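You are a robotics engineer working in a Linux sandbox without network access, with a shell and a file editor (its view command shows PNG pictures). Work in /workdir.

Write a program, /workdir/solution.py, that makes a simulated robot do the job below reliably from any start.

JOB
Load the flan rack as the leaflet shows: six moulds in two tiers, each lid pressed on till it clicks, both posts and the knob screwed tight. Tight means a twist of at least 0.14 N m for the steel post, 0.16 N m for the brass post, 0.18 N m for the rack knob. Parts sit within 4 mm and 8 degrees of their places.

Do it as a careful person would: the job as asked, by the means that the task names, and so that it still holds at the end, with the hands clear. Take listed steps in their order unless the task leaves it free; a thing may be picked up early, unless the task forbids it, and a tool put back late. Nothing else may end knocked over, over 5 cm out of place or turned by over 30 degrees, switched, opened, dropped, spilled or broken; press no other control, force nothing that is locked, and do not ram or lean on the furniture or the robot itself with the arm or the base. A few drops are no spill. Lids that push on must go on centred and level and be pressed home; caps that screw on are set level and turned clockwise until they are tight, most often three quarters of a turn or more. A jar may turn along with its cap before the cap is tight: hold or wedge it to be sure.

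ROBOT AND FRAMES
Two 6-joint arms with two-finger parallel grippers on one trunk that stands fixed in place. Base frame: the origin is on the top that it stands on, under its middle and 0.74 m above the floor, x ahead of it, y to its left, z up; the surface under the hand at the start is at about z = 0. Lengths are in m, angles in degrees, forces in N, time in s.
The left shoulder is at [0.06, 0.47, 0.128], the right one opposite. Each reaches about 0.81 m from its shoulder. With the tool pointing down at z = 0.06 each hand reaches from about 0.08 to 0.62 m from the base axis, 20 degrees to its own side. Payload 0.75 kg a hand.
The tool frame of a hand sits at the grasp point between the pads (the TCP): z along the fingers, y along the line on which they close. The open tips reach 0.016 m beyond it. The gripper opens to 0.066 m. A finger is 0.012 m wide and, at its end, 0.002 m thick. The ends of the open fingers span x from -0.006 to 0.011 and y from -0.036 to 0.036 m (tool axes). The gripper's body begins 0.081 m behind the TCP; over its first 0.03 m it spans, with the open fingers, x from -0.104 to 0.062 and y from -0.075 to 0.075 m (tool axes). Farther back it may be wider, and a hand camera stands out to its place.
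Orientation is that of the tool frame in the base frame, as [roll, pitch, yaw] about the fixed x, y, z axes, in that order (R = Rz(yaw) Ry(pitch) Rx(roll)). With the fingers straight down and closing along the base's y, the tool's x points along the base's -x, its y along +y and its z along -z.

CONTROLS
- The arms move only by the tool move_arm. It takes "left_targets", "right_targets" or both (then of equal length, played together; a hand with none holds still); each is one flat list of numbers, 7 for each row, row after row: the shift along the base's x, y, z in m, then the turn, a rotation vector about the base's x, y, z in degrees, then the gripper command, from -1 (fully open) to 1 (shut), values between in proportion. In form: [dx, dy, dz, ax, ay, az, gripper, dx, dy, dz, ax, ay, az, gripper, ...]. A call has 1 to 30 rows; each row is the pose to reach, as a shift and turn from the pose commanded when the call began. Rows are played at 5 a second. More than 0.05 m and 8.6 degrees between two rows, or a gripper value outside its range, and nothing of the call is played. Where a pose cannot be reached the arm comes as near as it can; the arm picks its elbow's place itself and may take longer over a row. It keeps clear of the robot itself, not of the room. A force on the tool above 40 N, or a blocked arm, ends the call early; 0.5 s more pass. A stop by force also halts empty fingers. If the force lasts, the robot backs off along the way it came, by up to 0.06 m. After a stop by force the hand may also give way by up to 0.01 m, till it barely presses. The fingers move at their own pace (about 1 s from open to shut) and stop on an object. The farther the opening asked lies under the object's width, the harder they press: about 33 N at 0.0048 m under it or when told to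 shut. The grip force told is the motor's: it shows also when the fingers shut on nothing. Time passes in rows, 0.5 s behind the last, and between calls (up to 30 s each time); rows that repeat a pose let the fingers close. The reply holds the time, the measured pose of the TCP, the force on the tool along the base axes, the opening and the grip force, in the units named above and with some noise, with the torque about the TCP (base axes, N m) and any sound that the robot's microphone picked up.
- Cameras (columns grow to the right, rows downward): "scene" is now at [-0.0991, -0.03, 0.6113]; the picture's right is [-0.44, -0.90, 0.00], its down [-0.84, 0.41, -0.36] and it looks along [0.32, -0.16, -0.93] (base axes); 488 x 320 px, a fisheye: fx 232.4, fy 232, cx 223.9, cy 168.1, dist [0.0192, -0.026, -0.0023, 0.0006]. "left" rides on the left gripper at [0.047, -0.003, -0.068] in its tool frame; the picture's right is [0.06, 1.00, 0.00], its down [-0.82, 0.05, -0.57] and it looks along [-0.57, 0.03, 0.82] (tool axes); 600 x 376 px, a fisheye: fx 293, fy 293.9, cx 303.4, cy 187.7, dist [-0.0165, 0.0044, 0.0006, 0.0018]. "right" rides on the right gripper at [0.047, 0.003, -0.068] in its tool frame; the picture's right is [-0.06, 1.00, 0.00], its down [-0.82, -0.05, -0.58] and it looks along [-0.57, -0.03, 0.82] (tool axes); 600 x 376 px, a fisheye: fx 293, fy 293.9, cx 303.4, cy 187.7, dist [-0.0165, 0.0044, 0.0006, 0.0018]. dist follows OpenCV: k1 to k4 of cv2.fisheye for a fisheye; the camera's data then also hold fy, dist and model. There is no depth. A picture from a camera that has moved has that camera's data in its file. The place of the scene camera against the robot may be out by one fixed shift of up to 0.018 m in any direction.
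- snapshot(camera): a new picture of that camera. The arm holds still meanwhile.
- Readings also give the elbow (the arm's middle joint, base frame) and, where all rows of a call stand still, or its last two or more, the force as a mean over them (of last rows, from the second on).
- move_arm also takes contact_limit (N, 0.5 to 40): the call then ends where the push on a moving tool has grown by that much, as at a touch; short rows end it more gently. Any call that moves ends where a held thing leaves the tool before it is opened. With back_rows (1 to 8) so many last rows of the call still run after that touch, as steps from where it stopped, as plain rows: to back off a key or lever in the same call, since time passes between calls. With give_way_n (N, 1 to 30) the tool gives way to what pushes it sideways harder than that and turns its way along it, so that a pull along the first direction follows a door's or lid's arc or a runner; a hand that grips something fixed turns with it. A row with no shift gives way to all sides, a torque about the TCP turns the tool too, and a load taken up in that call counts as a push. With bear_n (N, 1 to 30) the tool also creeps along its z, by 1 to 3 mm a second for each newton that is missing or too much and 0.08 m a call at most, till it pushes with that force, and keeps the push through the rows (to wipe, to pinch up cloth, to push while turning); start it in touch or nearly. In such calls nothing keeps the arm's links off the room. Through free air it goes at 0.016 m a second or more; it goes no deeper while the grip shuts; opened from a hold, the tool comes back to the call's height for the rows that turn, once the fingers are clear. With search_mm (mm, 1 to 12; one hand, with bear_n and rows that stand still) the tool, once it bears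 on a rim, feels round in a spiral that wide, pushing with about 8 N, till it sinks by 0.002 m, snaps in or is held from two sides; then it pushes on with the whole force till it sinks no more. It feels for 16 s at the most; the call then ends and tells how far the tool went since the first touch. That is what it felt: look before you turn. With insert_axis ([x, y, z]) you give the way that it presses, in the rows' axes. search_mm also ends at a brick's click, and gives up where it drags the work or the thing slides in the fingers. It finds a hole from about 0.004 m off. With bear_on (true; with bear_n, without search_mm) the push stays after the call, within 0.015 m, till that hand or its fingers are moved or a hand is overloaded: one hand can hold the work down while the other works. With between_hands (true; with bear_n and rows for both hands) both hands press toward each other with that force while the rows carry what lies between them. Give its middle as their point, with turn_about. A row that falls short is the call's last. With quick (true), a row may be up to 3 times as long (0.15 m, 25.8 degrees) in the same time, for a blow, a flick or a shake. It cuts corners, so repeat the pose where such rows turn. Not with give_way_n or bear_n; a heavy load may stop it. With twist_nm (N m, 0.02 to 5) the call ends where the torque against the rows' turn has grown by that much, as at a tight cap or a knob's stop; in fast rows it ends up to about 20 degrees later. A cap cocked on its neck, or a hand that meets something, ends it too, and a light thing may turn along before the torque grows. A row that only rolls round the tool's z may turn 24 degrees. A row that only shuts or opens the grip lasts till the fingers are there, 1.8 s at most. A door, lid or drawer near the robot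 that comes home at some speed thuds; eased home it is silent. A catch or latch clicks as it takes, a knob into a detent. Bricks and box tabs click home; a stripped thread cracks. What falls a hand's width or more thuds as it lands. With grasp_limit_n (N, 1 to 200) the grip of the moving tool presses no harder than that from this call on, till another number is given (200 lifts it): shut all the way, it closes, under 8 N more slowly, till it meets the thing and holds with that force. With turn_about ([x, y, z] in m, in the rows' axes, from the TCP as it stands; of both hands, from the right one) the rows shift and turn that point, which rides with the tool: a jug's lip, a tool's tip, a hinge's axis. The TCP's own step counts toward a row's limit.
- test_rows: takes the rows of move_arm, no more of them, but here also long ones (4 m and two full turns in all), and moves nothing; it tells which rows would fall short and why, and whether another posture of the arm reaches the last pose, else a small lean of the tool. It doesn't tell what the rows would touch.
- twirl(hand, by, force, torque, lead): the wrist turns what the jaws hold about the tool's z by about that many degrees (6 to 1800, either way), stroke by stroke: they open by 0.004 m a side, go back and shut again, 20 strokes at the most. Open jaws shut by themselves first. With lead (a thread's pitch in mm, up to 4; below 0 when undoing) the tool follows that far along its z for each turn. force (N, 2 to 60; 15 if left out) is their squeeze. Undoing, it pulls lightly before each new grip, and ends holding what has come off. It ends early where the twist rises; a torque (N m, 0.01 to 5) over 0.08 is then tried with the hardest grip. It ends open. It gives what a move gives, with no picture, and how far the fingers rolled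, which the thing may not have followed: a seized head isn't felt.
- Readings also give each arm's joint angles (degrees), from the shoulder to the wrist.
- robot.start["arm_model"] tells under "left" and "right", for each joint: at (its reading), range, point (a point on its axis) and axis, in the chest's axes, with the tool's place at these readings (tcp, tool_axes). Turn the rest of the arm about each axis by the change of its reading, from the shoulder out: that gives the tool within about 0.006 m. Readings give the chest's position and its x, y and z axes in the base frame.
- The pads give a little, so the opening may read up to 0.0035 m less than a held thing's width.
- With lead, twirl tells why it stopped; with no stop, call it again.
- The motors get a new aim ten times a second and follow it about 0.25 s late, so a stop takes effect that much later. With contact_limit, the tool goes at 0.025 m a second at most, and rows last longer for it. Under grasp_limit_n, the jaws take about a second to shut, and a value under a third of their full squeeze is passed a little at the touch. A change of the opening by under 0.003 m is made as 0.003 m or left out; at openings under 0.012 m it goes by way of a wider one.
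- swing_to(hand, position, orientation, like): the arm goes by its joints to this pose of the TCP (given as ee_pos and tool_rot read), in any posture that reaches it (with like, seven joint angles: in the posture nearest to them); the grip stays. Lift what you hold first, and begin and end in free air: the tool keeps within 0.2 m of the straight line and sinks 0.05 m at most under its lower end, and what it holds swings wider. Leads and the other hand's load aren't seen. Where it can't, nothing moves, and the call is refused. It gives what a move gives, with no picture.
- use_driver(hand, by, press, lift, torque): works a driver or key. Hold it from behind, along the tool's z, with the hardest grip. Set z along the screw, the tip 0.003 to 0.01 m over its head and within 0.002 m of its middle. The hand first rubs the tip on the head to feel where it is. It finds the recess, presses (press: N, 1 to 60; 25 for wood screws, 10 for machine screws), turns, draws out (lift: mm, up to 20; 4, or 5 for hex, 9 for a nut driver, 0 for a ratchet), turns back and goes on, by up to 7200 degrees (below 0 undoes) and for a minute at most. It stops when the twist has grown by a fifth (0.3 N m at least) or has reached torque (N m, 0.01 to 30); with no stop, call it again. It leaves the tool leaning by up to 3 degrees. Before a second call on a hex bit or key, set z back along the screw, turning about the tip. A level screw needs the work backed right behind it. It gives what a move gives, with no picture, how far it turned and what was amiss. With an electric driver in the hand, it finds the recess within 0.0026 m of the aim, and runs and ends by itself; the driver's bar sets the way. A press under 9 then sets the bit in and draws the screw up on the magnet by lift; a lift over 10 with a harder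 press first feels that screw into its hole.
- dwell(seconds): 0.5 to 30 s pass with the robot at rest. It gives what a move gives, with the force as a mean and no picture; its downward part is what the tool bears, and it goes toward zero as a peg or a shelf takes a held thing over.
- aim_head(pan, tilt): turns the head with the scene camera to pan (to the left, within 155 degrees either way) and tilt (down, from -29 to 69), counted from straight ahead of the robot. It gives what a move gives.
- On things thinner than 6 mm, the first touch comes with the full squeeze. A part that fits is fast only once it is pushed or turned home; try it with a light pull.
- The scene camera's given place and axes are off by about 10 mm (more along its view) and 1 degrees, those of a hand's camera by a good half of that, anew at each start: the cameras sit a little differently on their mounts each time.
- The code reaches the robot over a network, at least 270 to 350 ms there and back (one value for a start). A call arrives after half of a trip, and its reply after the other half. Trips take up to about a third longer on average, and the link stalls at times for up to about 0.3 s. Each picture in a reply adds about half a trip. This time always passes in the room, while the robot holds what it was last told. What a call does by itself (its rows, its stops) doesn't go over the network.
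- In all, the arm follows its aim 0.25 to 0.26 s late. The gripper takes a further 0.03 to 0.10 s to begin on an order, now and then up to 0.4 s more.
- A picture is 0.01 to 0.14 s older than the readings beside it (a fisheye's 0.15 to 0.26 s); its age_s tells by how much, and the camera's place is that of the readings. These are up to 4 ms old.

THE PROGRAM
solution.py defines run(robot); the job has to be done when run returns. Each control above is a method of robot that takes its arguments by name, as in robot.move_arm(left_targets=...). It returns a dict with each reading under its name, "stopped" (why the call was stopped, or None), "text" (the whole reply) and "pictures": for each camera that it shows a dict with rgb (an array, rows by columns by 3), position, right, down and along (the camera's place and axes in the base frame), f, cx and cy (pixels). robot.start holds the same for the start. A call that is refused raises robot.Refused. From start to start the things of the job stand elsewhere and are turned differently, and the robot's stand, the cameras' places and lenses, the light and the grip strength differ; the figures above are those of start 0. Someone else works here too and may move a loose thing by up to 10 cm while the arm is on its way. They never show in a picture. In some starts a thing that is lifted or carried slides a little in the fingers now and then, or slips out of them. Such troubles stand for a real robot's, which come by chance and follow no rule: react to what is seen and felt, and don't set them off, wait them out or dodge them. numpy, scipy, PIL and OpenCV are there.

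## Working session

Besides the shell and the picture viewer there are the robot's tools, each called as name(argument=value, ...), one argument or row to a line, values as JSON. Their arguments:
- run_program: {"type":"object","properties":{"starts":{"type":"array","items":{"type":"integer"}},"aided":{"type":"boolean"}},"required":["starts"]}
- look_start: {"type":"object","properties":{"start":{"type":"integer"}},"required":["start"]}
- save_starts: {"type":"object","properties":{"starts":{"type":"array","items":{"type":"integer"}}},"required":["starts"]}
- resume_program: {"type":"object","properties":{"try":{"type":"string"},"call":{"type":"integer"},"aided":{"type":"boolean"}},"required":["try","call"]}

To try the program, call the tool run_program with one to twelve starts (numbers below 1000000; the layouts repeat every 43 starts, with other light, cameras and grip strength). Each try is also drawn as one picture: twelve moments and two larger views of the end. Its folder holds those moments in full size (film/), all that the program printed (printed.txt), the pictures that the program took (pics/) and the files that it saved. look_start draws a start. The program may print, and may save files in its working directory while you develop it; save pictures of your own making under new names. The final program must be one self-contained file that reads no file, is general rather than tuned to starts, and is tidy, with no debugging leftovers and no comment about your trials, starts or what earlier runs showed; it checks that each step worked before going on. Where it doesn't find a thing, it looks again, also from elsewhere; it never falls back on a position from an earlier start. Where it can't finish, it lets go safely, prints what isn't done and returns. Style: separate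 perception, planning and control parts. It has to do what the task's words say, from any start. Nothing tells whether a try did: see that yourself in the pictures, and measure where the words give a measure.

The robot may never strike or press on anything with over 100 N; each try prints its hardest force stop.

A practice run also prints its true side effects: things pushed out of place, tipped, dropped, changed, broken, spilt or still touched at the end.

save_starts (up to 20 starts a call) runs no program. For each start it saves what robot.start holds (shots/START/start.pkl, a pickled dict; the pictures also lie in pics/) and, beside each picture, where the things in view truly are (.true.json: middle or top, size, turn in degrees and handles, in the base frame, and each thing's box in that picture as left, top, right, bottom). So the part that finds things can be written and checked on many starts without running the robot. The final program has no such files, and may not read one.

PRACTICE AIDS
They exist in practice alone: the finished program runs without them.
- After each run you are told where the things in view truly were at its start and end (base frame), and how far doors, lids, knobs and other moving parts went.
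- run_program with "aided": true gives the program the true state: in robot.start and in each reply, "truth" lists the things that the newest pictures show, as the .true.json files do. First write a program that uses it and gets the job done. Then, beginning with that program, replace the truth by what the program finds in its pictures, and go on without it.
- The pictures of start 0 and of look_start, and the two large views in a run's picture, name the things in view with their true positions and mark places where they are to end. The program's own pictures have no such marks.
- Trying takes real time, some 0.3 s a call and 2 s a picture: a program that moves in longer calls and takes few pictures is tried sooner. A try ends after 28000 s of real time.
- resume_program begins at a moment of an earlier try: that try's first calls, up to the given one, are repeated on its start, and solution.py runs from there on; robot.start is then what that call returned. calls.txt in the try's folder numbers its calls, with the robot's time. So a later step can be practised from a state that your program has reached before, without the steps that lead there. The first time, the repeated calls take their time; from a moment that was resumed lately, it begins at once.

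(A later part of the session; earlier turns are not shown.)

```bash
cd /workdir && wc -l src/*.py && cat src/g_job.py
```

```text
   184 src/a_geometry.py
   158 src/b_picture.py
   341 src/c_parts.py
   534 src/d_search.py
   267 src/e_plan.py
   302 src/f_arm.py
   644 src/g_job.py
  2430 total


# ======================================================================================
# The job
# ======================================================================================
TIER = [MOULD] * 3 + [LID] * 3
LEAFLET = TIER + [STEEL, SHELF, BRASS] + TIER + [COVER, KNOB]
PATIENCE = 20
STAGING_REACH = 0.53
SURE = 0.35
TWIST_MARGIN = 0.03
THREAD_PLAY = 14 * MM


class Job:
    """Knows where the rack and the loose parts are, and works through the leaflet."""

    def __init__(self, robot):
        self.arms = [Arm(robot, 'left'), Arm(robot, 'right')]
        self.shoulders = [arm.kin.shoulder for arm in self.arms]
        self.rack = self.ground = self.slack = None
        self.loose, self.missed, self.doubts, self.fixed, self.surveys = [], [], [], TRUNK, 0

    # ---------------------------------------------------------------- getting about
    def obstacles(self, without=None):
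        things = self.loose + (self.rack.parts if self.rack else [])
        held = [arm.held for arm in self.arms]
        return np.vstack([self.fixed, part_obstacles(t for t in things if t is not without and t not in held)])

    def go(self, arm, goal, avoiding=()):
        for stop in waypoints(arm.tool, goal):
            arm.follow(route(arm.kin, arm.tool, stop, arm.points(), np.vstack([self.obstacles(), *avoiding])))

    def park(self, arm):
        goal = park_pose(arm.kin)
        if np.linalg.norm(step_between(arm.tool, goal)[:3]) > 30 * MM:
            self.go(arm, goal)

    def travel(self, arm, goal, avoiding=()):
        for other in self.arms:
            if other is not arm:
                self.park(other)
        self.go(arm, goal, avoiding)

    # ---------------------------------------------------------------- finding things
    def overview(self):
        pictures = []
        for arm in self.arms:
            arm.aim_fingers(FULL_GAP)
            for tool in overview_poses(arm.kin, self.surveys):
                self.travel(arm, tool)
                pictures.append(arm.look())
        self.surveys += 1
        return pictures

    def pinned(self, pictures):
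        return [arm.pin(picture) for arm in self.arms for picture in pictures if picture.camera == arm.side]

    def circle_plate(self, arm, kind, place):
        """Sightings of a plate from several sides."""
        sightings = []
        for tool in calibration_poses(arm.kin, place):
            if arm.kin.stretch(tool) < arm.kin.longest:
                self.travel(arm, tool)
                picture = arm.look()
                fit = sight_plate(picture, kind, place)
                if fit.support > 0.5:
                    sightings.append((picture.joints, inverse(fit.pose) @ picture.pose))
                    place = fit.pose[:3, 3] * [1, 1, 0]
        if len(sightings) < 4:
            raise Trouble('the %s does not show well enough' % kind.name)
        return sightings

    def prepare(self):
        """Calibrate the arms, one on the base and one on the shelf, and take stock of the table."""
        for arm in self.arms:
            arm.draw_in()
        pictures = self.overview()
        for arm in self.arms:
            own = [picture for picture in pictures if picture.camera == arm.side]
            arm.mount = finger_mount(own, arm.kin, arm.offsets)
        places = find_plates(self.pinned(pictures))
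        arms = sorted(self.arms, key=lambda arm: flat_distance(arm.kin.shoulder, places[0])
                      - flat_distance(arm.kin.shoulder, places[1]))
        plates = [Thing(kind, upright(place)) for kind, place in zip((BASE, SHELF), places)]
        sightings = [self.circle_plate(arm, plate.kind, plate.position) for arm, plate in zip(arms, plates)]
        mounts = [arm.mount for arm in arms]
        for _ in range(2):
            ground = Ground(self.pinned(pictures), plates)
            for arm, plate, seen, mount in zip(arms, plates, sightings, mounts):
                arm.offsets, arm.mount, plate.pose = solve_calibration(
                    arm.kin, mount, seen, ground.level(plate.position, PLATE_RADIUS))
        base = plates[0]
        second = best_sighting([picture for picture in self.pinned(pictures) if picture.camera == arms[1].side],
                               base.position, partial(sight_plate, kind=BASE, near=base.position))
        if second.support < 0.5:
            raise Trouble('the %s hand does not see the base' % arms[1].side)
        turns = shoulder_errors([arm.kin.shoulder for arm in arms], [base.pose, second.pose])
        for arm, turn in zip(arms, turns):
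            arm.offsets[0] += turn * arm.kin.swing
        base.pose = upright(arms[0].kin.shoulder, turns[0]) @ pose(-arms[0].kin.shoulder) @ base.pose
        self.rack = Rack(base)
        self.note_stock(pictures)

    def astray(self):
        """The parts that lie on the rack, but not in their places."""
        return [thing for thing in self.loose if self.rack.bears(thing)]

    def out_of_order(self, thing):
        return self.rack.bears(thing) or lies(thing.pose)

    def note_stock(self, pictures):
        """Find the loose parts. A plate that is missing is looked for on top of the other things."""
        known = self.astray()
        self.ground, found = take_stock(self.pinned(pictures), self.rack.parts + known, self.shoulders, self.missed)
        for kind in {SHELF, COVER} - {thing.kind for thing in self.rack.parts + known + found}:
            hide_things(self.pinned(pictures), [thing for thing in found if thing.kind.period])
            fit = search_propped_plate(pictures, kind)
            if fit.support > 0.55:
                known.append(Thing(kind, fit.pose))
                self.ground, found = take_stock(pictures, self.rack.parts + known, self.shoulders, self.missed)
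        self.loose, self.fixed = known + found, ground_obstacles(self.ground)

    def survey(self):
        """Look over the whole table again. The rack is taken to be where it was while a part lies across it."""
        pictures = self.overview()
        fit = best_sighting(pictures, self.rack.base.position,
                            partial(search_rack, rack=self.rack, blockers=solids_of(self.astray())))
        if fit.support > SURE and not self.astray():
            self.note_rack(fit.pose)
        self.note_stock(pictures)
        if fit.support < SURE and not self.astray():
            raise Trouble('the rack is not in view')

    def others(self, thing):
        return solids_of(other for other in self.loose + self.rack.parts if other is not thing)

    def note_pose(self, thing, fit):
        if fit.support < SURE:
            self.loose.remove(thing)
            self.missed.append(thing)
            raise Trouble('the %s is not where it was seen' % thing.kind.name)
        thing.pose = at_rest(fit.pose, (2 if thing.kind.period else 4) * DEG)

    def refind(self, arm, thing, within):
        """Update the pose of a loose thing from a new picture."""
        tilt = (8 if self.rack.bears(thing) else 0.4) * DEG
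        self.note_pose(thing, sight_loose(arm.look(), thing, within, self.others(thing), tilt))

    def refind_lying_post(self, arm, post):
        """Update the pose of a lying post from pictures taken from several sides."""
        place, pictures = post.extent[0], []
        for tool in views_round(arm.kin, place, self.obstacles()):
            self.travel(arm, tool)
            pictures.append(arm.look())
        if not pictures:
            raise Trouble('there is no place from which to see the %s' % post.kind.name)
        hide_things(pictures, [thing for thing in self.loose + self.rack.parts if thing is not post])
        self.note_pose(post, search_lying_post(pictures, post.kind, Grid(place - 0.12, place + 0.12)))

    def approach(self, move, target, into_seat):
        """Look at the thing from near by. Gives the move that suits what shows; None if the choice no longer holds."""
        arm, thing, axis = move.arm, move.thing, move.thing.pose[:3, 2]
        arm.aim_fingers(FULL_GAP)
        if thing.is_lying_post:
            self.refind_lying_post(arm, thing)
        else:
            anywhere_near = part_obstacles([thing]) + [0, 0, 0.1, 0, 0]
            self.travel(arm, viewpoint(arm.kin, thing, thing.pose @ move.grasp, self.obstacles()), [anywhere_near])
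            self.refind(arm, thing, 30 * MM)
        if thing.pose[:3, 2] @ axis < np.cos(35 * DEG):
            return None
        return plan_move(arm, thing, target, self.obstacles(thing), into_seat)

    def note_rack(self, seen):
        """Note where the rack is. A plate on top that shows turned may have turned alone, and is to be put on anew."""
        top, turn = self.rack.parts[-1], yaw_of(inverse(self.rack.base.pose) @ seen)
        self.rack.move_to(seen)
        if top.kind in (SHELF, COVER) and abs(wrap(turn, top.kind.period)) > 3 * DEG:
            self.loose.append(self.rack.parts.pop())
            self.rack.move_to(turned(seen, -turn))
            raise Trouble('the %s has turned' % top.kind.name)

    def see_rack(self, picture, blockers=()):
        """The base's pose as this picture shows it."""
        fit = sight_rack(picture, self.rack, [*blockers, *solids_of(
            thing for thing in self.loose if all(thing is not arm.held for arm in self.arms))])
        if fit.support < SURE:
            raise Trouble('the rack is not where it was seen')
        return fit.pose

    def see_hold(self, arm, picture):
        """Note how the held thing sits in the fingers now; tells whether that shows."""
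        fit = sight_held(picture, arm.held.kind, arm.tool, arm.hold)
        if not arm.grips(arm.held.kind):
            raise Trouble('the %s has left the hand' % arm.held.kind.name)
        if fit.support > SURE:
            arm.hold = inverse(arm.tool) @ fit.pose
        return fit.support > SURE

    def preview(self, move, seat):
        """Look at the seat with the empty hand, turned as it will be when it brings the part; gives the seat as seen."""
        arm, kind = move.arm, move.thing.kind
        arm.aim_fingers(FULL_GAP)
        tool = raised(turned(self.rack.base.pose @ seat, move.turn) @ move.grasp, kind.entry)
        self.hover(arm, tool, lift_needed(tool[None], hand_points(FULL_GAP), self.obstacles(), 4 * MM)[0])
        picture = arm.look()
        self.note_rack(self.see_rack(picture))
        if kind is not LID:
            return seat
        mould = self.rack.open_mould()
        fit = sight_seated_mould(picture, mould.pose, self.others(mould))
        if fit.support < SURE:
            raise Trouble('the mould that is to get its lid does not show')
        mould.pose = fit.pose
        return self.rack.seat(kind)

    # ---------------------------------------------------------------- choosing
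    def best_move(self, things, target, into_seat):
        return cheapest(plan_move(arm, thing, target, self.obstacles(thing), into_seat)
                        for thing in things for arm in self.arms)

    def spots_for(self, thing, arm):
        """Free places on the table, near the thing and well within this arm's reach."""
        others = [other for other in self.loose + self.rack.parts if other is not thing]
        size = max(thing.kind.radius, thing.kind.height / 2)
        return free_spots(self.ground, others, size, [thing.position, arm.kin.shoulder], 0.3)

    def rescue(self, thing):
        """The move that puts a part back on the table, and its place there.

        That is upright, unless the part lies pointing a way in which it is awkward to stand up.
        """
        obstacles, plans = self.obstacles(thing), []
        homeless = lies(thing.pose) or self.rack.bears(Thing(thing.kind, thing.home))
        for arm in self.arms:
            for spot in self.spots_for(thing, arm) if homeless else [thing.home]:
                move = plan_move(arm, thing, spot, obstacles, False)
                plans += [(move, spot)] if move else []
                plans += plan_turning(arm, thing, spot, obstacles) if lies(thing.pose) else []
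        if not plans:
            self.missed.append(thing)
            raise Trouble('neither hand can set the %s right' % thing.kind.name)
        return min(plans, key=lambda plan: plan[0].cost)

    def choose(self, kind, target):
        """The next move for a part of this kind, and the spot on the table for it, unless it goes to its seat.

        A part that is astray or lies is set right first; one that the wrong hand reaches is put ready for the other.
        """
        for thing in self.loose:
            if self.out_of_order(thing):
                return self.rescue(thing)
        things = [thing for thing in self.loose if thing.kind is kind]
        things = [thing for thing in things if thing.staged] or things
        if not things:
            self.missed.clear()
            raise Trouble('no %s is in view' % kind.name)
        direct = self.best_move(things, target, True)
        if direct and (things[0].staged or tilt_of(-direct.grasp) < 9 * DEG):
            return direct, None
        spots = free_spots(self.ground, self.loose + self.rack.parts, kind.radius, self.shoulders, STAGING_REACH)
        second = self.best_move([Thing(kind, spot) for spot in spots], target, True)
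        first = second and self.best_move(things, second.thing.pose, False)
        if first and (not direct or first.cost + second.cost + STAGING_COST < direct.cost):
            return first, second.thing.pose
        if not direct:
            raise Trouble('neither hand can bring the %s to its place' % kind.name)
        return direct, None

    # ---------------------------------------------------------------- taking and putting
    def grasp(self, arm, thing, grasp):
        """From over the thing, bring the fingers round it and shut them."""
        kind, tool = thing.kind, thing.pose @ grasp
        arm.shunned.append(tool)
        arm.move(raised(tool, thing.clear - 5 * MM), 10 * MM)
        arm.settle(tool, tolerance=1.5 * MM)
        arm.move(tool, 10 * MM)
        arm.centre(tool)
        if np.linalg.norm(step_between(arm.tool, tool)[:3]) > 5 * MM:
            raise Trouble('the fingers do not get round the %s' % kind.name)
        arm.hold = inverse(arm.tool) @ thing.pose
        arm.hold[1, 3] -= apply(arm.hold, kind.tips * UP)[1]
        arm.shut(kind.squeeze)
        if not arm.grips(kind):
            raise Trouble('the fingers have not got the %s' % kind.name)
        arm.shunned.pop()

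    def take(self, move):
        """Pick up the thing that the hand has come near to."""
        arm, thing, kind = move.arm, move.thing, move.thing.kind
        arm.aim_fingers(kind.opening)
        self.travel(arm, raised(thing.pose @ move.grasp, thing.clear))
        if not thing.is_lying_post:
            self.refind(arm, thing, 0)
< truncated lines 305-315 >
...* MM)]
        self.travel(arm, next((p for p in poses if arm.kin.stretch(p) < arm.kin.longest - MM), poses[-1]))

    def release(self, arm, thing):
        """Open the fingers and raise them straight up till they are clear of the thing."""
        arm.open(thing.kind.opening)
        rise = thing.extent[1, 2] + 8 * MM - apply(arm.tool, TIP)[2]
        if rise > 0:
            arm.lift(rise)

    def lay_down(self, arm):
        """Put the held thing on the table: at its home, if the way in which it sits in the fingers allows that."""
        thing = arm.held
        thing.home = plan_laying(arm, self.spots_for(thing, arm), self.obstacles())
        self.hover(arm, thing.home @ inverse(arm.hold), 8 * MM)
        if not lies(thing.pose) and not lies(thing.home):
            self.see_hold(arm, arm.look())
        tool = thing.home @ inverse(arm.hold)
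        arm.move(raised(tool, 5 * MM), 6 * MM)
        arm.move(raised(tool, -3 * MM), 2 * MM, touching=True)
        thing.pose = thing.home
        self.release(arm, thing)

    def enter(self, arm, kind, tool, reach):
        """Dip the part in the fingers into the mouth of its seat; tells whether it has gone in.

        Where it lands on the rim, it is lifted and tried again, first in the same spot, then around it.
        """
        foot, drop = arm.hold[:3, 3], min(kind.entry - kind.rest, 6 * MM)
        mouth = raised(tool, kind.entry)

        def height():
            return apply(arm.tool, foot)[2] - apply(mouth, foot)[2]

        arm.move(arm.before_dip(mouth, foot, 5 * MM), 6 * MM)
        arm.sounds.clear()
        rim, depth = -np.inf, max(arm.give(foot, 9), 7 * MM)
        for shift in [np.zeros(3)] * 2 + list(reach * heading(np.array([0, 180, 120, 300, 60, 240]) * DEG)):
            arm.settle(pose(shift) @ mouth, foot, arm.dip_way(foot))
            arm.dip(foot, -depth - height(), depth + 2 * MM)
            if kind is LID and height() > -drop:
                arm.press(10)
            rim = max(rim, height())
            if arm.clicked() or height() < max(-0.5 * drop, rim - 0.7 * drop):
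                return True
            arm.dip(foot, 5 * MM - height(), 2.5 * MM)
        return False

    def sink(self, arm, kind, tool):
        """Lower the part, which has entered its seat, all the way."""
        def height():
            return step_between(tool, arm.tool)[2] - kind.rest

        foot = arm.hold[:3, 3]
        depth = max(arm.give(foot, 4), 4 * MM)
        if kind.period:
            arm.move(raised(tool, -2 * MM), 2.5 * MM, touching=True)
        if height() > 0.5 * MM:
            arm.dip(foot, -depth - height(), depth + 1.5 * MM)
        if not -8 * MM < height() < (6 if kind.period else 3.5) * MM:
            raise Trouble('the %s does not go into its seat' % kind.name)

    def line_up(self, arm, seat):
        """Bring the held part over its seat and take a last look; gives the tool's pose that seats it."""
        kind = arm.held.kind
        self.hover(arm, self.rack.base.pose @ seat @ inverse(arm.hold), kind.entry)
        picture = arm.look()
        if not self.see_hold(arm, picture):
            raise Trouble('the %s does not sit right in the hand' % kind.name)
        if not kind.period:
            base = self.see_rack(picture, Thing(kind, arm.tool @ arm.hold).solids())
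            if kind is not LID:
                self.note_rack(base)
            elif flat_distance(base[:3, 3], self.rack.base.position) > 5 * MM:
                raise Trouble('the rack has moved')
        return self.rack.base.pose @ seat @ inverse(arm.hold)

    def on_stud(self, arm, seat):
        """Whether a picture, too, shows the part in the fingers down on its stud."""
        kind, picture = arm.held.kind, arm.look()
        if not self.see_hold(arm, picture):
            return False
        self.note_rack(self.see_rack(picture, Thing(kind, arm.tool @ arm.hold).solids()))
        off = (inverse(self.rack.base.pose @ seat) @ arm.tool @ arm.hold)[:3, 3]
        return np.hypot(*off[:2]) < 3 * MM and off[2] < kind.entry - 2.5 * MM

    def insert(self, arm, seat):
        """Put the held part into its seat."""
        thing, kind = arm.held, arm.held.kind
        for reach in (1.4 * MM, 2.2 * MM, 3 * MM):
            tool = self.line_up(arm, seat)
            if self.enter(arm, kind, tool, reach):
                self.sink(arm, kind, tool)
                if not kind.twist or self.on_stud(arm, seat):
                    thing.pose = self.rack.base.pose @ seat
                    return
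                arm.lift(kind.entry, pace=5 * MM)
        raise Trouble('the %s does not find its way in' % kind.name)

    def press_home(self, arm):
        """Let go of the lid, so that it lies level, and press beside its knob till it clicks."""
        arm.open(LID.width + 6 * MM)
        for force in (22, 27, 32):
            if arm.clicked():
                return
            try:
                arm.press(force)
            except Trouble:
                arm.relax()
        if not arm.clicked():
            raise Trouble('the lid does not click')

    def sits_right(self, arm, thing, seat):
        """Look at a part that has been put in its seat, note where it is, and tell whether that will do."""
        kind = thing.kind
        arm.aim_fingers(FULL_GAP)
        self.travel(arm, viewpoint(arm.kin, thing, arm.tool, self.obstacles()))
        picture = arm.look()
        if not kind.period:
            self.note_rack(self.see_rack(picture))
        place = self.rack.base.pose @ seat
        fit = sight(picture, kind, place, self.others(thing), (0.4 if kind is MOULD else 3) * DEG)
        if fit.support < SURE:
            raise Trouble('the %s does not show in its place' % kind.name)
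        off = inverse(place) @ fit.pose
        thing.pose = upright(fit.pose[:3, 3], yaw_of(fit.pose))
        return (np.hypot(*off[:2, 3]) < (6 if kind.period else 3) * MM and abs(off[2, 3]) < 4 * MM
                and tilt_of(off) < 5 * DEG and abs(yaw_of(off)) < 2.5 * DEG)

    def reseat(self, move, seat):
        """Take a part that sits askew, lift it a little and set it down in its place."""
        arm, thing, kind = move.arm, move.thing, move.thing.kind
        lift = (4 if kind.period else 11) * MM
        arm.aim_fingers(kind.opening)
        self.travel(arm, raised(thing.pose @ move.grasp, kind.clear))
        self.grasp(arm, thing, move.grasp)
        arm.lift(lift, pace=5 * MM)
        tool = self.rack.base.pose @ seat @ inverse(arm.hold)
        if kind.period:
            arm.move(raised(tool, lift), 5 * MM)
        elif not self.enter(arm, kind, tool, 2 * MM):
            arm.held = thing
            raise Trouble('the %s does not find its way in' % kind.name)
        self.sink(arm, kind, tool)
        self.release(arm, thing)

    def inspect(self, move, seat):
        """Make sure that the part sits in its seat, setting it right if need be."""
        thing = move.thing
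        for _ in range(2):
            if self.sits_right(move.arm, thing, seat):
                break
            self.reseat(move, seat)
        else:
            if not self.sits_right(move.arm, thing, seat):
                raise Trouble('the %s does not sit in its place' % thing.kind.name)
        place = self.rack.base.pose @ seat
        thing.pose = turned(place, yaw_of(inverse(place) @ thing.pose))

    def add(self, kind):
        """Put the next part on the rack, or bring it a stage nearer."""
        seat = self.rack.seat(kind)
        move, spot = self.choose(kind, self.rack.base.pose @ seat)
        tool = move.thing.pose @ move.grasp
        try:
            if spot is None:
                self.put_on(move, seat)
            else:
                self.put_ready(move, spot)
        except Trouble:
            move.arm.shunned.append(tool)
            raise

    def put_ready(self, move, spot):
        """Take the thing and stand it on this spot of the table."""
        move = self.approach(move, spot, False)
        if move is None:
            return
        move.thing.staged, move.thing.home = not self.out_of_order(move.thing), turned(spot, move.turn)
        self.take(move)
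        self.lay_down(move.arm)

    def put_on(self, move, seat):
        """Take the thing and put it in its seat on the rack."""
        seat = self.preview(move, seat)
        move = self.approach(move, self.rack.base.pose @ seat, True)
        if move is None:
            return
        arm, thing, kind, seat = move.arm, move.thing, move.thing.kind, turned(seat, move.turn)
        thing.home = thing.pose
        self.take(move)
        self.insert(arm, seat)
        if kind.twist:
            arm.held, self.slack = None, arm
        elif kind is LID:
            self.press_home(arm)
            self.release(arm, thing)
            try:
                self.inspect(move, seat)
            except Trouble as trouble:
                self.doubts.append('a lid has clicked, but %s' % trouble)
                self.clear_hands()
                thing.pose = self.rack.base.pose @ seat
        else:
            self.release(arm, thing)
            self.inspect(move, seat)
        self.loose.remove(thing)
        self.rack.parts.append(thing)

    # ---------------------------------------------------------------- screwing
    def start_thread(self, arm, thing):
        """Turn the part, which is still in the fingers, so that its thread takes, and let go of it."""
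        arm.swivel(arm.hold[:3, 3], min(arm.roll_left(1), 150 * DEG))
        arm.open(thing.kind.width + THREAD_PLAY, bearing_on=True)

    def back_to_thread(self, arm, thing):
        """After a trouble, come over the part that is being screwed on. If it has gone, it is to be put on again."""
        kind = thing.kind
        arm.aim_fingers(kind.width + THREAD_PLAY)
        tool = upright(thing.position) @ grasp_of(kind, arm.kin.azimuth(thing.position), 0)
        self.travel(arm, raised(tool, kind.rest + kind.clear))
        try:
            self.see_thread(arm, thing, kind.rest / 2)
        except Trouble:
            self.rack.parts.remove(thing)
            self.slack = None
            raise

    def see_thread(self, arm, thing, height):
        """Look at the part that is being screwed on; gives its height over its seat."""
        fit = sight(arm.look(), thing.kind, raised(thing.pose, height), tilt=DEG)
        if fit.support < SURE:
            raise Trouble('the %s does not show on its stud' % thing.kind.name)
        shift = (apply(fit.pose, thing.kind.tips * UP) - thing.position) * [1, 1, 0]
        self.rack.move_to(pose(shift) @ self.rack.base.pose)
        return fit.pose[2, 3] - thing.position[2]

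    def regrip(self, arm, thing, height, squeeze):
        """Roll the open fingers back and take the part on the wrist's axis; gives its height over its seat."""
        for share in (1 / 3, 1 / 2, 1):
            arm.roll(-share * arm.roll_left(-1))
            arm.idle_twists.append(-arm.twist)
        height = self.see_thread(arm, thing, height)
        arm.centre(raised(upright(thing.position) @ grasp_of(thing.kind, tool_yaw(arm.tool), 0), height))
        arm.shut(squeeze)
        if not arm.grips(thing.kind):
            raise Trouble('the fingers have not got the %s' % thing.kind.name)
        return height

    def tighten(self):
        """Screw the last part down, stroke by stroke, till it bears its twist.

        The knob's twist passes through both posts, so they get as much. The steel post gets more still,
        and a second stroke, lest it give way later and turn the shelf.
        """
        arm, thing = self.slack, self.rack.parts[-1]
        kind, height, squeeze, borne = thing.kind, thing.kind.rest, thing.kind.squeeze, 0.0
        goal = KNOB.twist + TWIST_MARGIN * (3 if kind is STEEL else 1)
        if arm.grips(kind):
            self.start_thread(arm, thing)
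        else:
            self.back_to_thread(arm, thing)
        arm.move(raised(upright(thing.position) @ grasp_of(kind, tool_yaw(arm.tool), 0), height), 5 * MM)
        for _ in range(14):
            height = self.regrip(arm, thing, height, squeeze)
            earlier, borne = borne, arm.wind(goal, snug=borne > 0)
            if borne >= kind.twist + TWIST_MARGIN and (kind is not STEEL or earlier > arm.SNUG):
                self.slack = None
                self.release(arm, thing)
                return
            if borne > arm.SNUG:
                squeeze = min(1.25 * squeeze, 50)
            arm.open(kind.width + THREAD_PLAY)
        raise Trouble('the %s does not come tight' % kind.name)

    # ---------------------------------------------------------------- the whole
    def clear_hands(self):
        """Put down what is held and bring the hands up."""
        for arm in self.arms:
            if arm.held and arm.grips(arm.held.kind):
                self.rise(arm)
                self.lay_down(arm)
            if arm.grip > 0.99:
                arm.open(min(arm.gap + 14 * MM, FULL_GAP))
            self.rise(arm)

    def rise(self, arm):
        if not arm.aim_known:
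            arm.relax()
        height = lift_needed(arm.tool[None], arm.points(), self.obstacles(), 15 * MM)[0]
        if height > 0:
            arm.lift(height)

    def undone(self):
        placed = len(self.rack.parts) - 1 if self.rack else 0
        tighten = ['tighten the ' + self.rack.parts[-1].kind.name] if self.slack else []
        return tighten + ['put on a ' + kind.name for kind in LEAFLET[placed:]]

    def step(self):
        if self.rack is None:
            self.prepare()
        elif self.slack:
            self.tighten()
        else:
            self.add(LEAFLET[len(self.rack.parts) - 1])

    def work(self):
        """Go step by step. After any trouble, clear the hands and look over the table before trying again.

        It is also looked over while parts are unaccounted for, since they might be in the way.
        """
        in_vain, fewest, in_order = 0, len(LEAFLET), True
        while self.undone() and in_vain < PATIENCE:
            try:
                if not in_order:
                    self.clear_hands()
                    if self.rack:
                        self.survey()
                self.step()
                in_order = self.slack or len(self.loose + self.rack.parts) > sum(STOCK.values())
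            except Trouble as trouble:
                print('Trouble: %s.' % trouble)
                in_order = False
            left = len(self.undone())
            in_vain, fewest = (0, left) if left < fewest else (in_vain + 1, fewest)
        try:
            self.clear_hands()
            for arm in self.arms:
                self.park(arm)
        except Trouble as trouble:
            print('Trouble: %s.' % trouble)


def run(robot):
    job = Job(robot)
    job.work()
    for doubt in job.doubts:
        print('Not sure: %s.' % doubt)
    print('Not done: %s.' % ', '.join(job.undone()) if job.undone() else 'The rack is loaded.')
```

```bash
cd /workdir && sed -n 295,320p src/g_job.py && cat src/d_search.py | sed -n 1,330p
```

```text
            self.refind(arm, thing, 0)
        self.grasp(arm, thing, move.grasp)
        arm.held = thing
        if lies(thing.pose):
            arm.lift(kind.tips + 22 * MM)
        else:
            height = (28 if self.rack.bears(thing) else 22) * MM + kind.radius * np.sin(tilt_of(thing.pose))
            arm.lift(height, thing.pose[:3, 2])

    def hover(self, arm, tool, height):
        """Go over a pose of the tool, by some way more than the height if the arm reaches there."""
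        poses = [raised(tool, height + extra) for extra in (HOVER, 10 * MM, 6 * MM)]
        self.travel(arm, next((p for p in poses if arm.kin.stretch(p) < arm.kin.longest - MM), poses[-1]))

    def release(self, arm, thing):
        """Open the fingers and raise them straight up till they are clear of the thing."""
        arm.open(thing.kind.opening)
        rise = thing.extent[1, 2] + 8 * MM - apply(arm.tool, TIP)[2]
        if rise > 0:
            arm.lift(rise)

    def lay_down(self, arm):
        """Put the held thing on the table: at its home, if the way in which it sits in the fingers allows that."""
        thing = arm.held
        thing.home = plan_laying(arm, self.spots_for(thing, arm), self.obstacles())
        self.hover(arm, thing.home @ inverse(arm.hold), 8 * MM)


# ======================================================================================
# Perception: locating a part whose place is roughly known
# ======================================================================================
def edge_contrast(picture, edges, frames):
    """For each of many trial frames, how much of an edge shows at each model point (0 to 1)."""
    local = inverse(picture.pose) @ frames
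    at = picture.pixels(edges.points @ local[:, :3, :3].transpose(0, 2, 1) + local[:, None, :3, 3])
    middle = local[len(local) // 2]
    along, outward = (picture.pixels(apply(middle, edges.points + 1e-4 * way))
                      - picture.pixels(apply(middle, edges.points)) for way in (edges.along, edges.outward))
    normal = along[:, ::-1] * [1, -1] / (np.linalg.norm(along, axis=1)[:, None] + 1e-12)
    normal *= np.where((outward * normal).sum(1) < 0, -1.5, 1.5)[:, None]
    image = picture.softened(edges.channel)
    outside, inside = picture.sample(image, at + normal), picture.sample(image, at - normal)
    slope = (outside - inside) / 3
    if edges.channel == 'colour':
        slope = np.linalg.norm(slope, axis=-1) / ((outside + inside).mean(-1) / 2 + 10)
    slope = slope * edges.sign if edges.sign else np.abs(slope)
    return np.tanh(np.maximum(slope, 0) / (2 * edges.strength)) * picture.shows(at)


def frame_scores(picture, model, frames, blockers=()):
    """How well the model's edges show in each of the trial frames, which lie near the middle one."""
    middle, eye = frames[len(frames) // 2], picture.pose[:3, 3]
    scores = np.zeros(len(frames))
    for edges in model(apply(inverse(middle), eye)):
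        edges = only(edges, ~behind(eye, apply(middle, edges.points), blockers))
        if len(edges.points):
            scores += edge_contrast(picture, edges, frames).sum(1)
    return scores


def best_frame(picture, model, frames, blockers=()):
    return frames[frame_scores(picture, model, frames, blockers).argmax()]


def shifted_frames(frame, *ranges):
    """The frame at every point of a grid of shifts along the base's axes."""
    shifts = np.stack(np.meshgrid(*ranges, indexing='ij'), -1).reshape(-1, 3)
    frames = np.tile(frame, (len(shifts), 1, 1))
    frames[:, :3, 3] += shifts
    return frames


def locate(picture, model, guess, sigma, blockers=(), reaches=(4, 3, 2, 2)):
    eye = picture.pose[:3, 3]
    return fit_edges(picture, model, guess, sigma, reaches, lambda points: behind(eye, points, blockers))


def best_fit(fits):
    return max(fits, key=lambda fit: fit.support)


def fullest_fit(fits):
    """The best of fits that differ in how much of the part they have in view."""
    return max(fits, key=lambda fit: fit.support * fit.matches)


def with_pattern(picture, kind, frame, sigma, blockers=(), reaches=(4, 3, 2, 2)):
    """Locate a plate whose middle is known, turning it so that its rings and holes lie on those in the picture."""
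    guesses = []
    for middle in span(kind.period / 2, 15 * DEG)[1:]:
        frames = np.array([turned(frame, middle + yaw) for yaw in span(7.5 * DEG, 0.75 * DEG)])
        scores = frame_scores(picture, kind.edges, frames, blockers)
        guesses.append((scores.max() - scores.mean(), frames[scores.argmax()]))
    guesses.sort(key=lambda guess: -guess[0])
    fit = best_fit(locate(picture, kind.edges, guess, sigma, blockers, reaches) for _, guess in guesses[:2])
    turn = yaw_of(inverse(frame) @ fit.pose)
    return fit._replace(pose=turned(fit.pose, wrap(turn, kind.period) - turn))


def sight(picture, kind, guess, blockers=(), tilt=0.4 * DEG):
    """Locate a part that stands or lies within a few millimetres of the guess."""
    flat, model = span(6 * MM, MM), kind.outline(guess)
    guess = best_frame(picture, model, shifted_frames(guess, flat, flat, span(4.5 * MM, 1.5 * MM)), blockers)
    sigma = sigmas(3 * MM, 2 * MM, tilt, 3 * DEG if kind.period or lies(guess) else 1e-6)
    if kind.period:
        return with_pattern(picture, kind, guess, sigma, blockers)
    return locate(picture, model, guess, sigma, blockers)


def fallen_poses(kind, place):
    """The ways in which a dropped part comes to rest on this place: on its side, propped up, or on top of others."""
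    def resting(tilt, way):
        turn, foot = rot(way * UP) @ rot([0, tilt, 0]), kind.solids[0][0] * np.sin(tilt)
        return pose(place + foot * UP - turn[:, 2] * [1, 1, 0] * kind.height / 2, turn)

    if kind.prone:
        return [resting(kind.prone, way) for way in np.arange(0, 360, 4) * DEG]
    return ([resting(tilt * DEG, way) for tilt in range(4, 29, 4) for way in np.arange(0, 2 * np.pi, 4.5 / tilt)]
            + [upright(place + height * UP) for height in np.arange(0, 50, 4) * MM])


def search_fallen(picture, kind, place, blockers=()):
    """Locate a part that has fallen near this place on the ground."""
    def likeliest(frame):
        frames = shifted_frames(frame, flat, flat, [0])
        scores = frame_scores(picture, kind.outline(frame), frames, blockers)
        return scores.max(), frames[scores.argmax()]

    flat, sigma = span(42 * MM, 2 * MM), sigmas(3 * MM, (3 if kind.prone else 10) * MM, 4 * DEG, 3 * DEG)
    guesses = [max(map(likeliest, alike), key=lambda guess: guess[0])[1]
               for alike in np.array_split(fallen_poses(kind, place), 24)]
    fit = fullest_fit(locate(picture, kind.outline(guess), guess, sigma, blockers, (6, 4, 3, 2, 2)) for guess in guesses)
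    return with_pattern(picture, kind, fit.pose, sigmas(MM, MM, DEG, 3 * DEG), blockers) if kind.period else fit


def slipped_holds(hold, tips):
    """The hold slid along the pads by every small amount, and tipped between them by each of these angles."""
    slips = np.array(list(product(span(10 * MM, MM), span(12 * MM, MM), tips)))
    pads = TIP - [0, 0, 6 * MM]
    changes = np.tile(np.eye(4), (len(slips), 1, 1))
    changes[:, :3, :3] = Rotation.from_rotvec(slips[:, 2:] * [0, 1, 0]).as_matrix()
    changes[:, :3, 3] = pads - changes[:, :3, :3] @ pads + slips[:, [0, 0, 1]] * [1, 0, 1]
    return changes @ hold


def sight_held(picture, kind, tool, hold):
    """Locate a part in the fingers. That it has slid, tipped or turned is believed only if it shows clearly."""
    def refined(guess, reaches):
        return locate(picture, kind.held_edges, guess, sigmas(2 * MM, 2 * MM, 2 * DEG), reaches=reaches)

    fit = refined(tool @ hold, (6, 4, 3, 2, 2))
    guesses = [best_frame(picture, kind.held_edges, tool @ slipped_holds(hold, middle + span(3 * DEG, 1.5 * DEG)))
               for middle in span(15 * DEG, 7.5 * DEG)]
    slipped = best_fit(refined(guess, (4, 3, 2, 2)) for guess in guesses)
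    if slipped.support > fit.support + (0.12 if fit.support > 0.5 else 0):
        fit = slipped
    return with_pattern(picture, kind, fit.pose, sigmas(MM, MM, 0.5 * DEG, 3 * DEG)) if kind.period else fit


def sight_seated_mould(picture, guess, blockers):
    """Locate a mould in its ring by its rim; where that is faint, by all that shows of it."""
    fits = [locate(picture, edges, guess, sigmas(2 * MM, 0.3 * MM, 0.1 * DEG), blockers, (8, 4, 3, 2, 2))
            for edges in (MOULD.edges, MOULD.held_edges)]
    return fits[0] if fits[0].support > 0.45 else best_fit(fits)


def sight_rack(picture, rack, blockers=(), guess=None):
    """Locate the base by all that shows of the rack."""
    guess, flat = rack.level_pose() if guess is None else guess, span(9.6 * MM, 1.2 * MM)
    guess = best_frame(picture, rack.edges, shifted_frames(guess, flat, flat, [0]), blockers)
    return locate(picture, rack.edges, guess, sigmas(4 * MM, 3 * MM, 0.5 * DEG, 3 * DEG), blockers, (8, 4, 3, 2, 2))


def search_rack(picture, rack, blockers):
    """Locate the base of a rack that may have been pushed aside and turned."""
    fit = sight_rack(picture, rack, blockers)
    if fit.support > 0.6:
        return fit
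    flat = span(0.11, 3 * MM)
    guess = best_frame(picture, rack.edges, shifted_frames(rack.level_pose(), flat, flat, [0]))
    guess = best_frame(picture, rack.edges, np.array([turned(guess, yaw) for yaw in span(58 * DEG, 2 * DEG)]))
    return best_fit([fit, sight_rack(picture, rack, blockers, guess)])


# ======================================================================================
# Perception: searching the table
# ======================================================================================
class Grid:
    """Places on the table, rows along x and columns along y."""

    STEP = 2 * MM

    def __init__(self, low, high):
        xs, ys = (np.arange(a, b, self.STEP) for a, b in zip(low[:2], high))
        self.points = np.stack(np.meshgrid(xs, ys, [0.0], indexing='ij'), -1)[:, :, 0]
        self.shape = self.points.shape[:2]

    def distances(self, centre):
        return np.hypot(self.points[..., 0] - centre[0], self.points[..., 1] - centre[1])

    def view(self, picture, channel, height):
        """The picture redrawn on the level plane at this height, and where it shows that plane."""
        pixels, eye = picture.project(self.points + height * UP), picture.pose[:3, 3]
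        steep = self.distances(eye) < 1.7 * (eye[2] - height)
        return picture.sample(picture.channel(channel), pixels), picture.shows(pixels) & steep

    def shifted(self, padded, offset):
        """The values of a map that reaches beyond the grid, at this offset from each of the grid's places."""
        row, column = (np.subtract(padded.shape, self.shape) // 2 + np.round(offset[:2] / self.STEP)).astype(int)
        return padded[row:row + self.shape[0], column:column + self.shape[1]]


TABLE = Grid((-0.1, -0.7), (0.72, 0.7))

# From above, each part shows discs (heights, radii in mm) that differ from what lies around them
# in one of the ways listed. A flan is yellow, or else bleached by a highlight. A place that has
# less of the look than least is not taken for the part.
Look = namedtuple('Look', 'contrasts heights inside outside least', defaults=[0.35])
LOOKS = {
    RINGED: Look({'yellow': -0.15}, [5], 80, 100),
    BASE: Look({'yellow': -0.15}, [14], 80, 100),
    SHELF: Look({'tint': -0.15}, [2], 80, 100),
    COVER: Look({'warm': -0.6}, [2], 80, 100),
    MOULD: Look({'yellow': 0.3, 'shade': 0.5}, [41], 20, 32, 0.37),
    LID: Look({'red': 0.6}, [5], 24, 36),
    KNOB: Look({'lively': -0.8}, [22], 10, 24),
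    STEEL: Look({'yellow': -0.12}, [69], 4, 16, 0.62),
    BRASS: Look({'yellow': 0.25}, [12, 32, 52], 3, 17, 0.62),
}
# A part that is not clearly seen standing is looked for lying, and then less strictly.
LYING_POST = Look({}, [], 0, 0, 0.36)
SECOND_LOOKS = [(MOULD, Look({'yellow': -0.12}, [35], 11, 38, 0.5))] + [
    (kind, look) for kind in POSTS for look in (LYING_POST, LOOKS[kind]._replace(least=0.35))]


def steepness(picture, places):
    """How much a picture counts for these places on the table: the more steeply it looks down on them, the more."""
    eye = picture.pose[:3, 3]
    return (1 + (np.linalg.norm(places[..., :2] - eye[:2], axis=-1) / eye[2]) ** 2) ** -2


def likeness(pictures, look, grid, level=TRAY_FLOOR / 2):
    """For each place, how much of this look it has (up to 1)."""
    total, weight = np.zeros((2,) + grid.shape, np.float32)
    pad = int(look.outside * MM / grid.STEP) + 2

    def samples(image, angle):
        """The padded image inside and outside the disc, on two opposite sides."""
        return [grid.shifted(image, radius * MM * heading(angle + half))
                for half in (0, np.pi) for radius in (look.inside, look.outside)]

    def excess(image, angle):
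        a, beside_a, b, beside_b = samples(image, angle)
        return np.minimum(a - beside_a, b - beside_b)

    for picture, height in product(pictures, look.heights):
        views = [grid.view(picture, channel, level + height * MM) for channel in look.contrasts]
        images = [np.pad(cv2.GaussianBlur(values, (0, 0), 1.1) / contrast, pad)
                  for (values, _), contrast in zip(views, look.contrasts.values())]
        seen, steep = np.pad(views[0][1], pad), steepness(picture, grid.points)
        for angle in np.arange(8) * np.pi / 8:
            counts = steep * np.all(samples(seen, angle), axis=0)
            total += counts * np.tanh(np.max([excess(image, angle) for image in images], axis=0))
            weight += counts
    return total / (weight + 1.5 * len(look.heights))


def peaks(score, grid, spacing, count, least):
    """The best places on a score map, at least spacing apart."""
    score, found = score.copy(), []
    while len(found) < count and score.max() > least:
        found.append(grid.points[np.unravel_index(score.argmax(), grid.shape)])
        score[grid.distances(found[-1]) < spacing] = least
    return found


def likeliest_place(picture, kind, near, within):
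    """The place near the given one that looks most like such a part, or None."""
    half = within + LOOKS[kind].outside * MM
    grid = Grid(near - half, near + half)
    places = peaks(likeness([picture], LOOKS[kind], grid, near[2]) * (grid.distances(near) < within), grid, 0, 1, 0.15)
    return places[0] + near[2] * UP if places else None


def sight_loose(picture, thing, within, blockers, tilt):
    """Locate a loose part that may have moved by so much since it was seen; if at all, it may also have fallen."""
    kind, guess = thing.kind, thing.pose
    if tilt_of(guess) > DEG:
        tilt = max(tilt, 2 * DEG)
    elif within:
        place = likeliest_place(picture, kind, thing.position, within)
        guess = guess if place is None else upright(place, yaw_of(guess))
    fit = sight(picture, kind, guess, blockers, tilt)
    if within and kind not in POSTS and (fit.support < 0.5 or lies(guess)):
        fallen = search_fallen(picture, kind, thing.extent[0], blockers)
        if fallen.support > max(fit.support + 0.1, 0.45) and fallen.matches > 30:
            return fallen
    return fit


def bar_points(kind):
    """Pairs of points on a lying post's body and off it, about the body's middle.

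    The first index is on or off, and the second tells the two flanks, or the two ends, apart.
    """
    half = kind.bears / 2 / MM
    sides = np.array([[(-3, 4.5, z), (-3, 11, z)] for z in np.linspace(5 - half, half - 5, 7)])
    ends = np.array([[(-3, y, half - 4), (-3, 1.4 * y, half + 4)] for y in (-4.5, 4.5)])
    return np.transpose([np.vstack([sides, ends]), np.vstack([sides * [1, -1, 1], ends * [1, 1, -1]])], (2, 0, 1, 3)) * MM


def rim_points(kind):
    """Pairs of points inside a plate's rim and outside it, indexed like those of a post."""
    ways, margins = heading(np.arange(24) * 15 * DEG).reshape(2, -1, 1, 3), np.array([[4], [11], [22]]) * MM
    return np.reshape([(kind.radius + side * margins) * ways for side in (-1, 1)], (2, 2, -1, 3))


def pair_contrast(kind, on, off):
    """How much like the part the colour at its pairs of points is (up to 1)."""
    (contrast,) = LOOKS[kind].contrasts.values()
    return np.tanh((on - off) / (1.5 * contrast)).min(0)


def colour_scores(pictures, kind, pairs, frames):
    """How well the part's colour shows in each of the trial frames, which lie near the middle one."""
    (channel,) = LOOKS[kind].contrasts
    points = np.einsum('bij,ospj->ospbi', frames[:, :3, :3], pairs) + frames[:, :3, 3]
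    total, count, middle = 0, 1, len(frames) // 2
    for picture in pictures:
        counts = picture.shows(picture.project(points[..., middle, :])).all((0, 1))
        if counts.any():
            counts = counts * steepness(picture, frames[middle, :3, 3])
            total += counts @ pair_contrast(kind, *picture.sample(picture.softened(channel), picture.project(points)))
            count += counts.sum()
    return total / count


def fit_colour(pictures, kind, pairs, frame, stride):
    """Shift and tip the frame, by ever smaller parts of the stride, to where the part's colour shows best."""
    steps = np.array(list(product((-1, 0, 1), repeat=5))) * stride
    for size in (1, 1, 1, 1, 0.5, 0.5, 0.5, 0.25, 0.25, 0.12):
        frames = np.array([nudged(frame, np.r_[step[:3], frame[:3, :2] @ step[3:]]) for step in size * steps])
        unlikely = 0.15 * (np.arccos(np.clip(frames[:, 2, 2], -1, 1)) - kind.prone) ** 2
        scores = colour_scores(pictures, kind, pairs, frames) - unlikely
        frame = frames[scores.argmax()]
    return Fit(frame, scores.max(), None, None)


def likeliest_bar(pictures, kind, grid, weights):
    """Where on the grid a post most likely lies: the frame of its body's middle."""
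    total, count, height = 0, 0, 16 * MM
    for picture in pictures:
        yellow, seen = grid.view(picture, 'yellow', height)
        counts = seen * steepness(picture, grid.points)
        total, count = total + counts * yellow, count + counts
    plan = np.pad((total / np.where(count > 0, count, np.nan)).astype(np.float32), 25, constant_values=np.nan)
```

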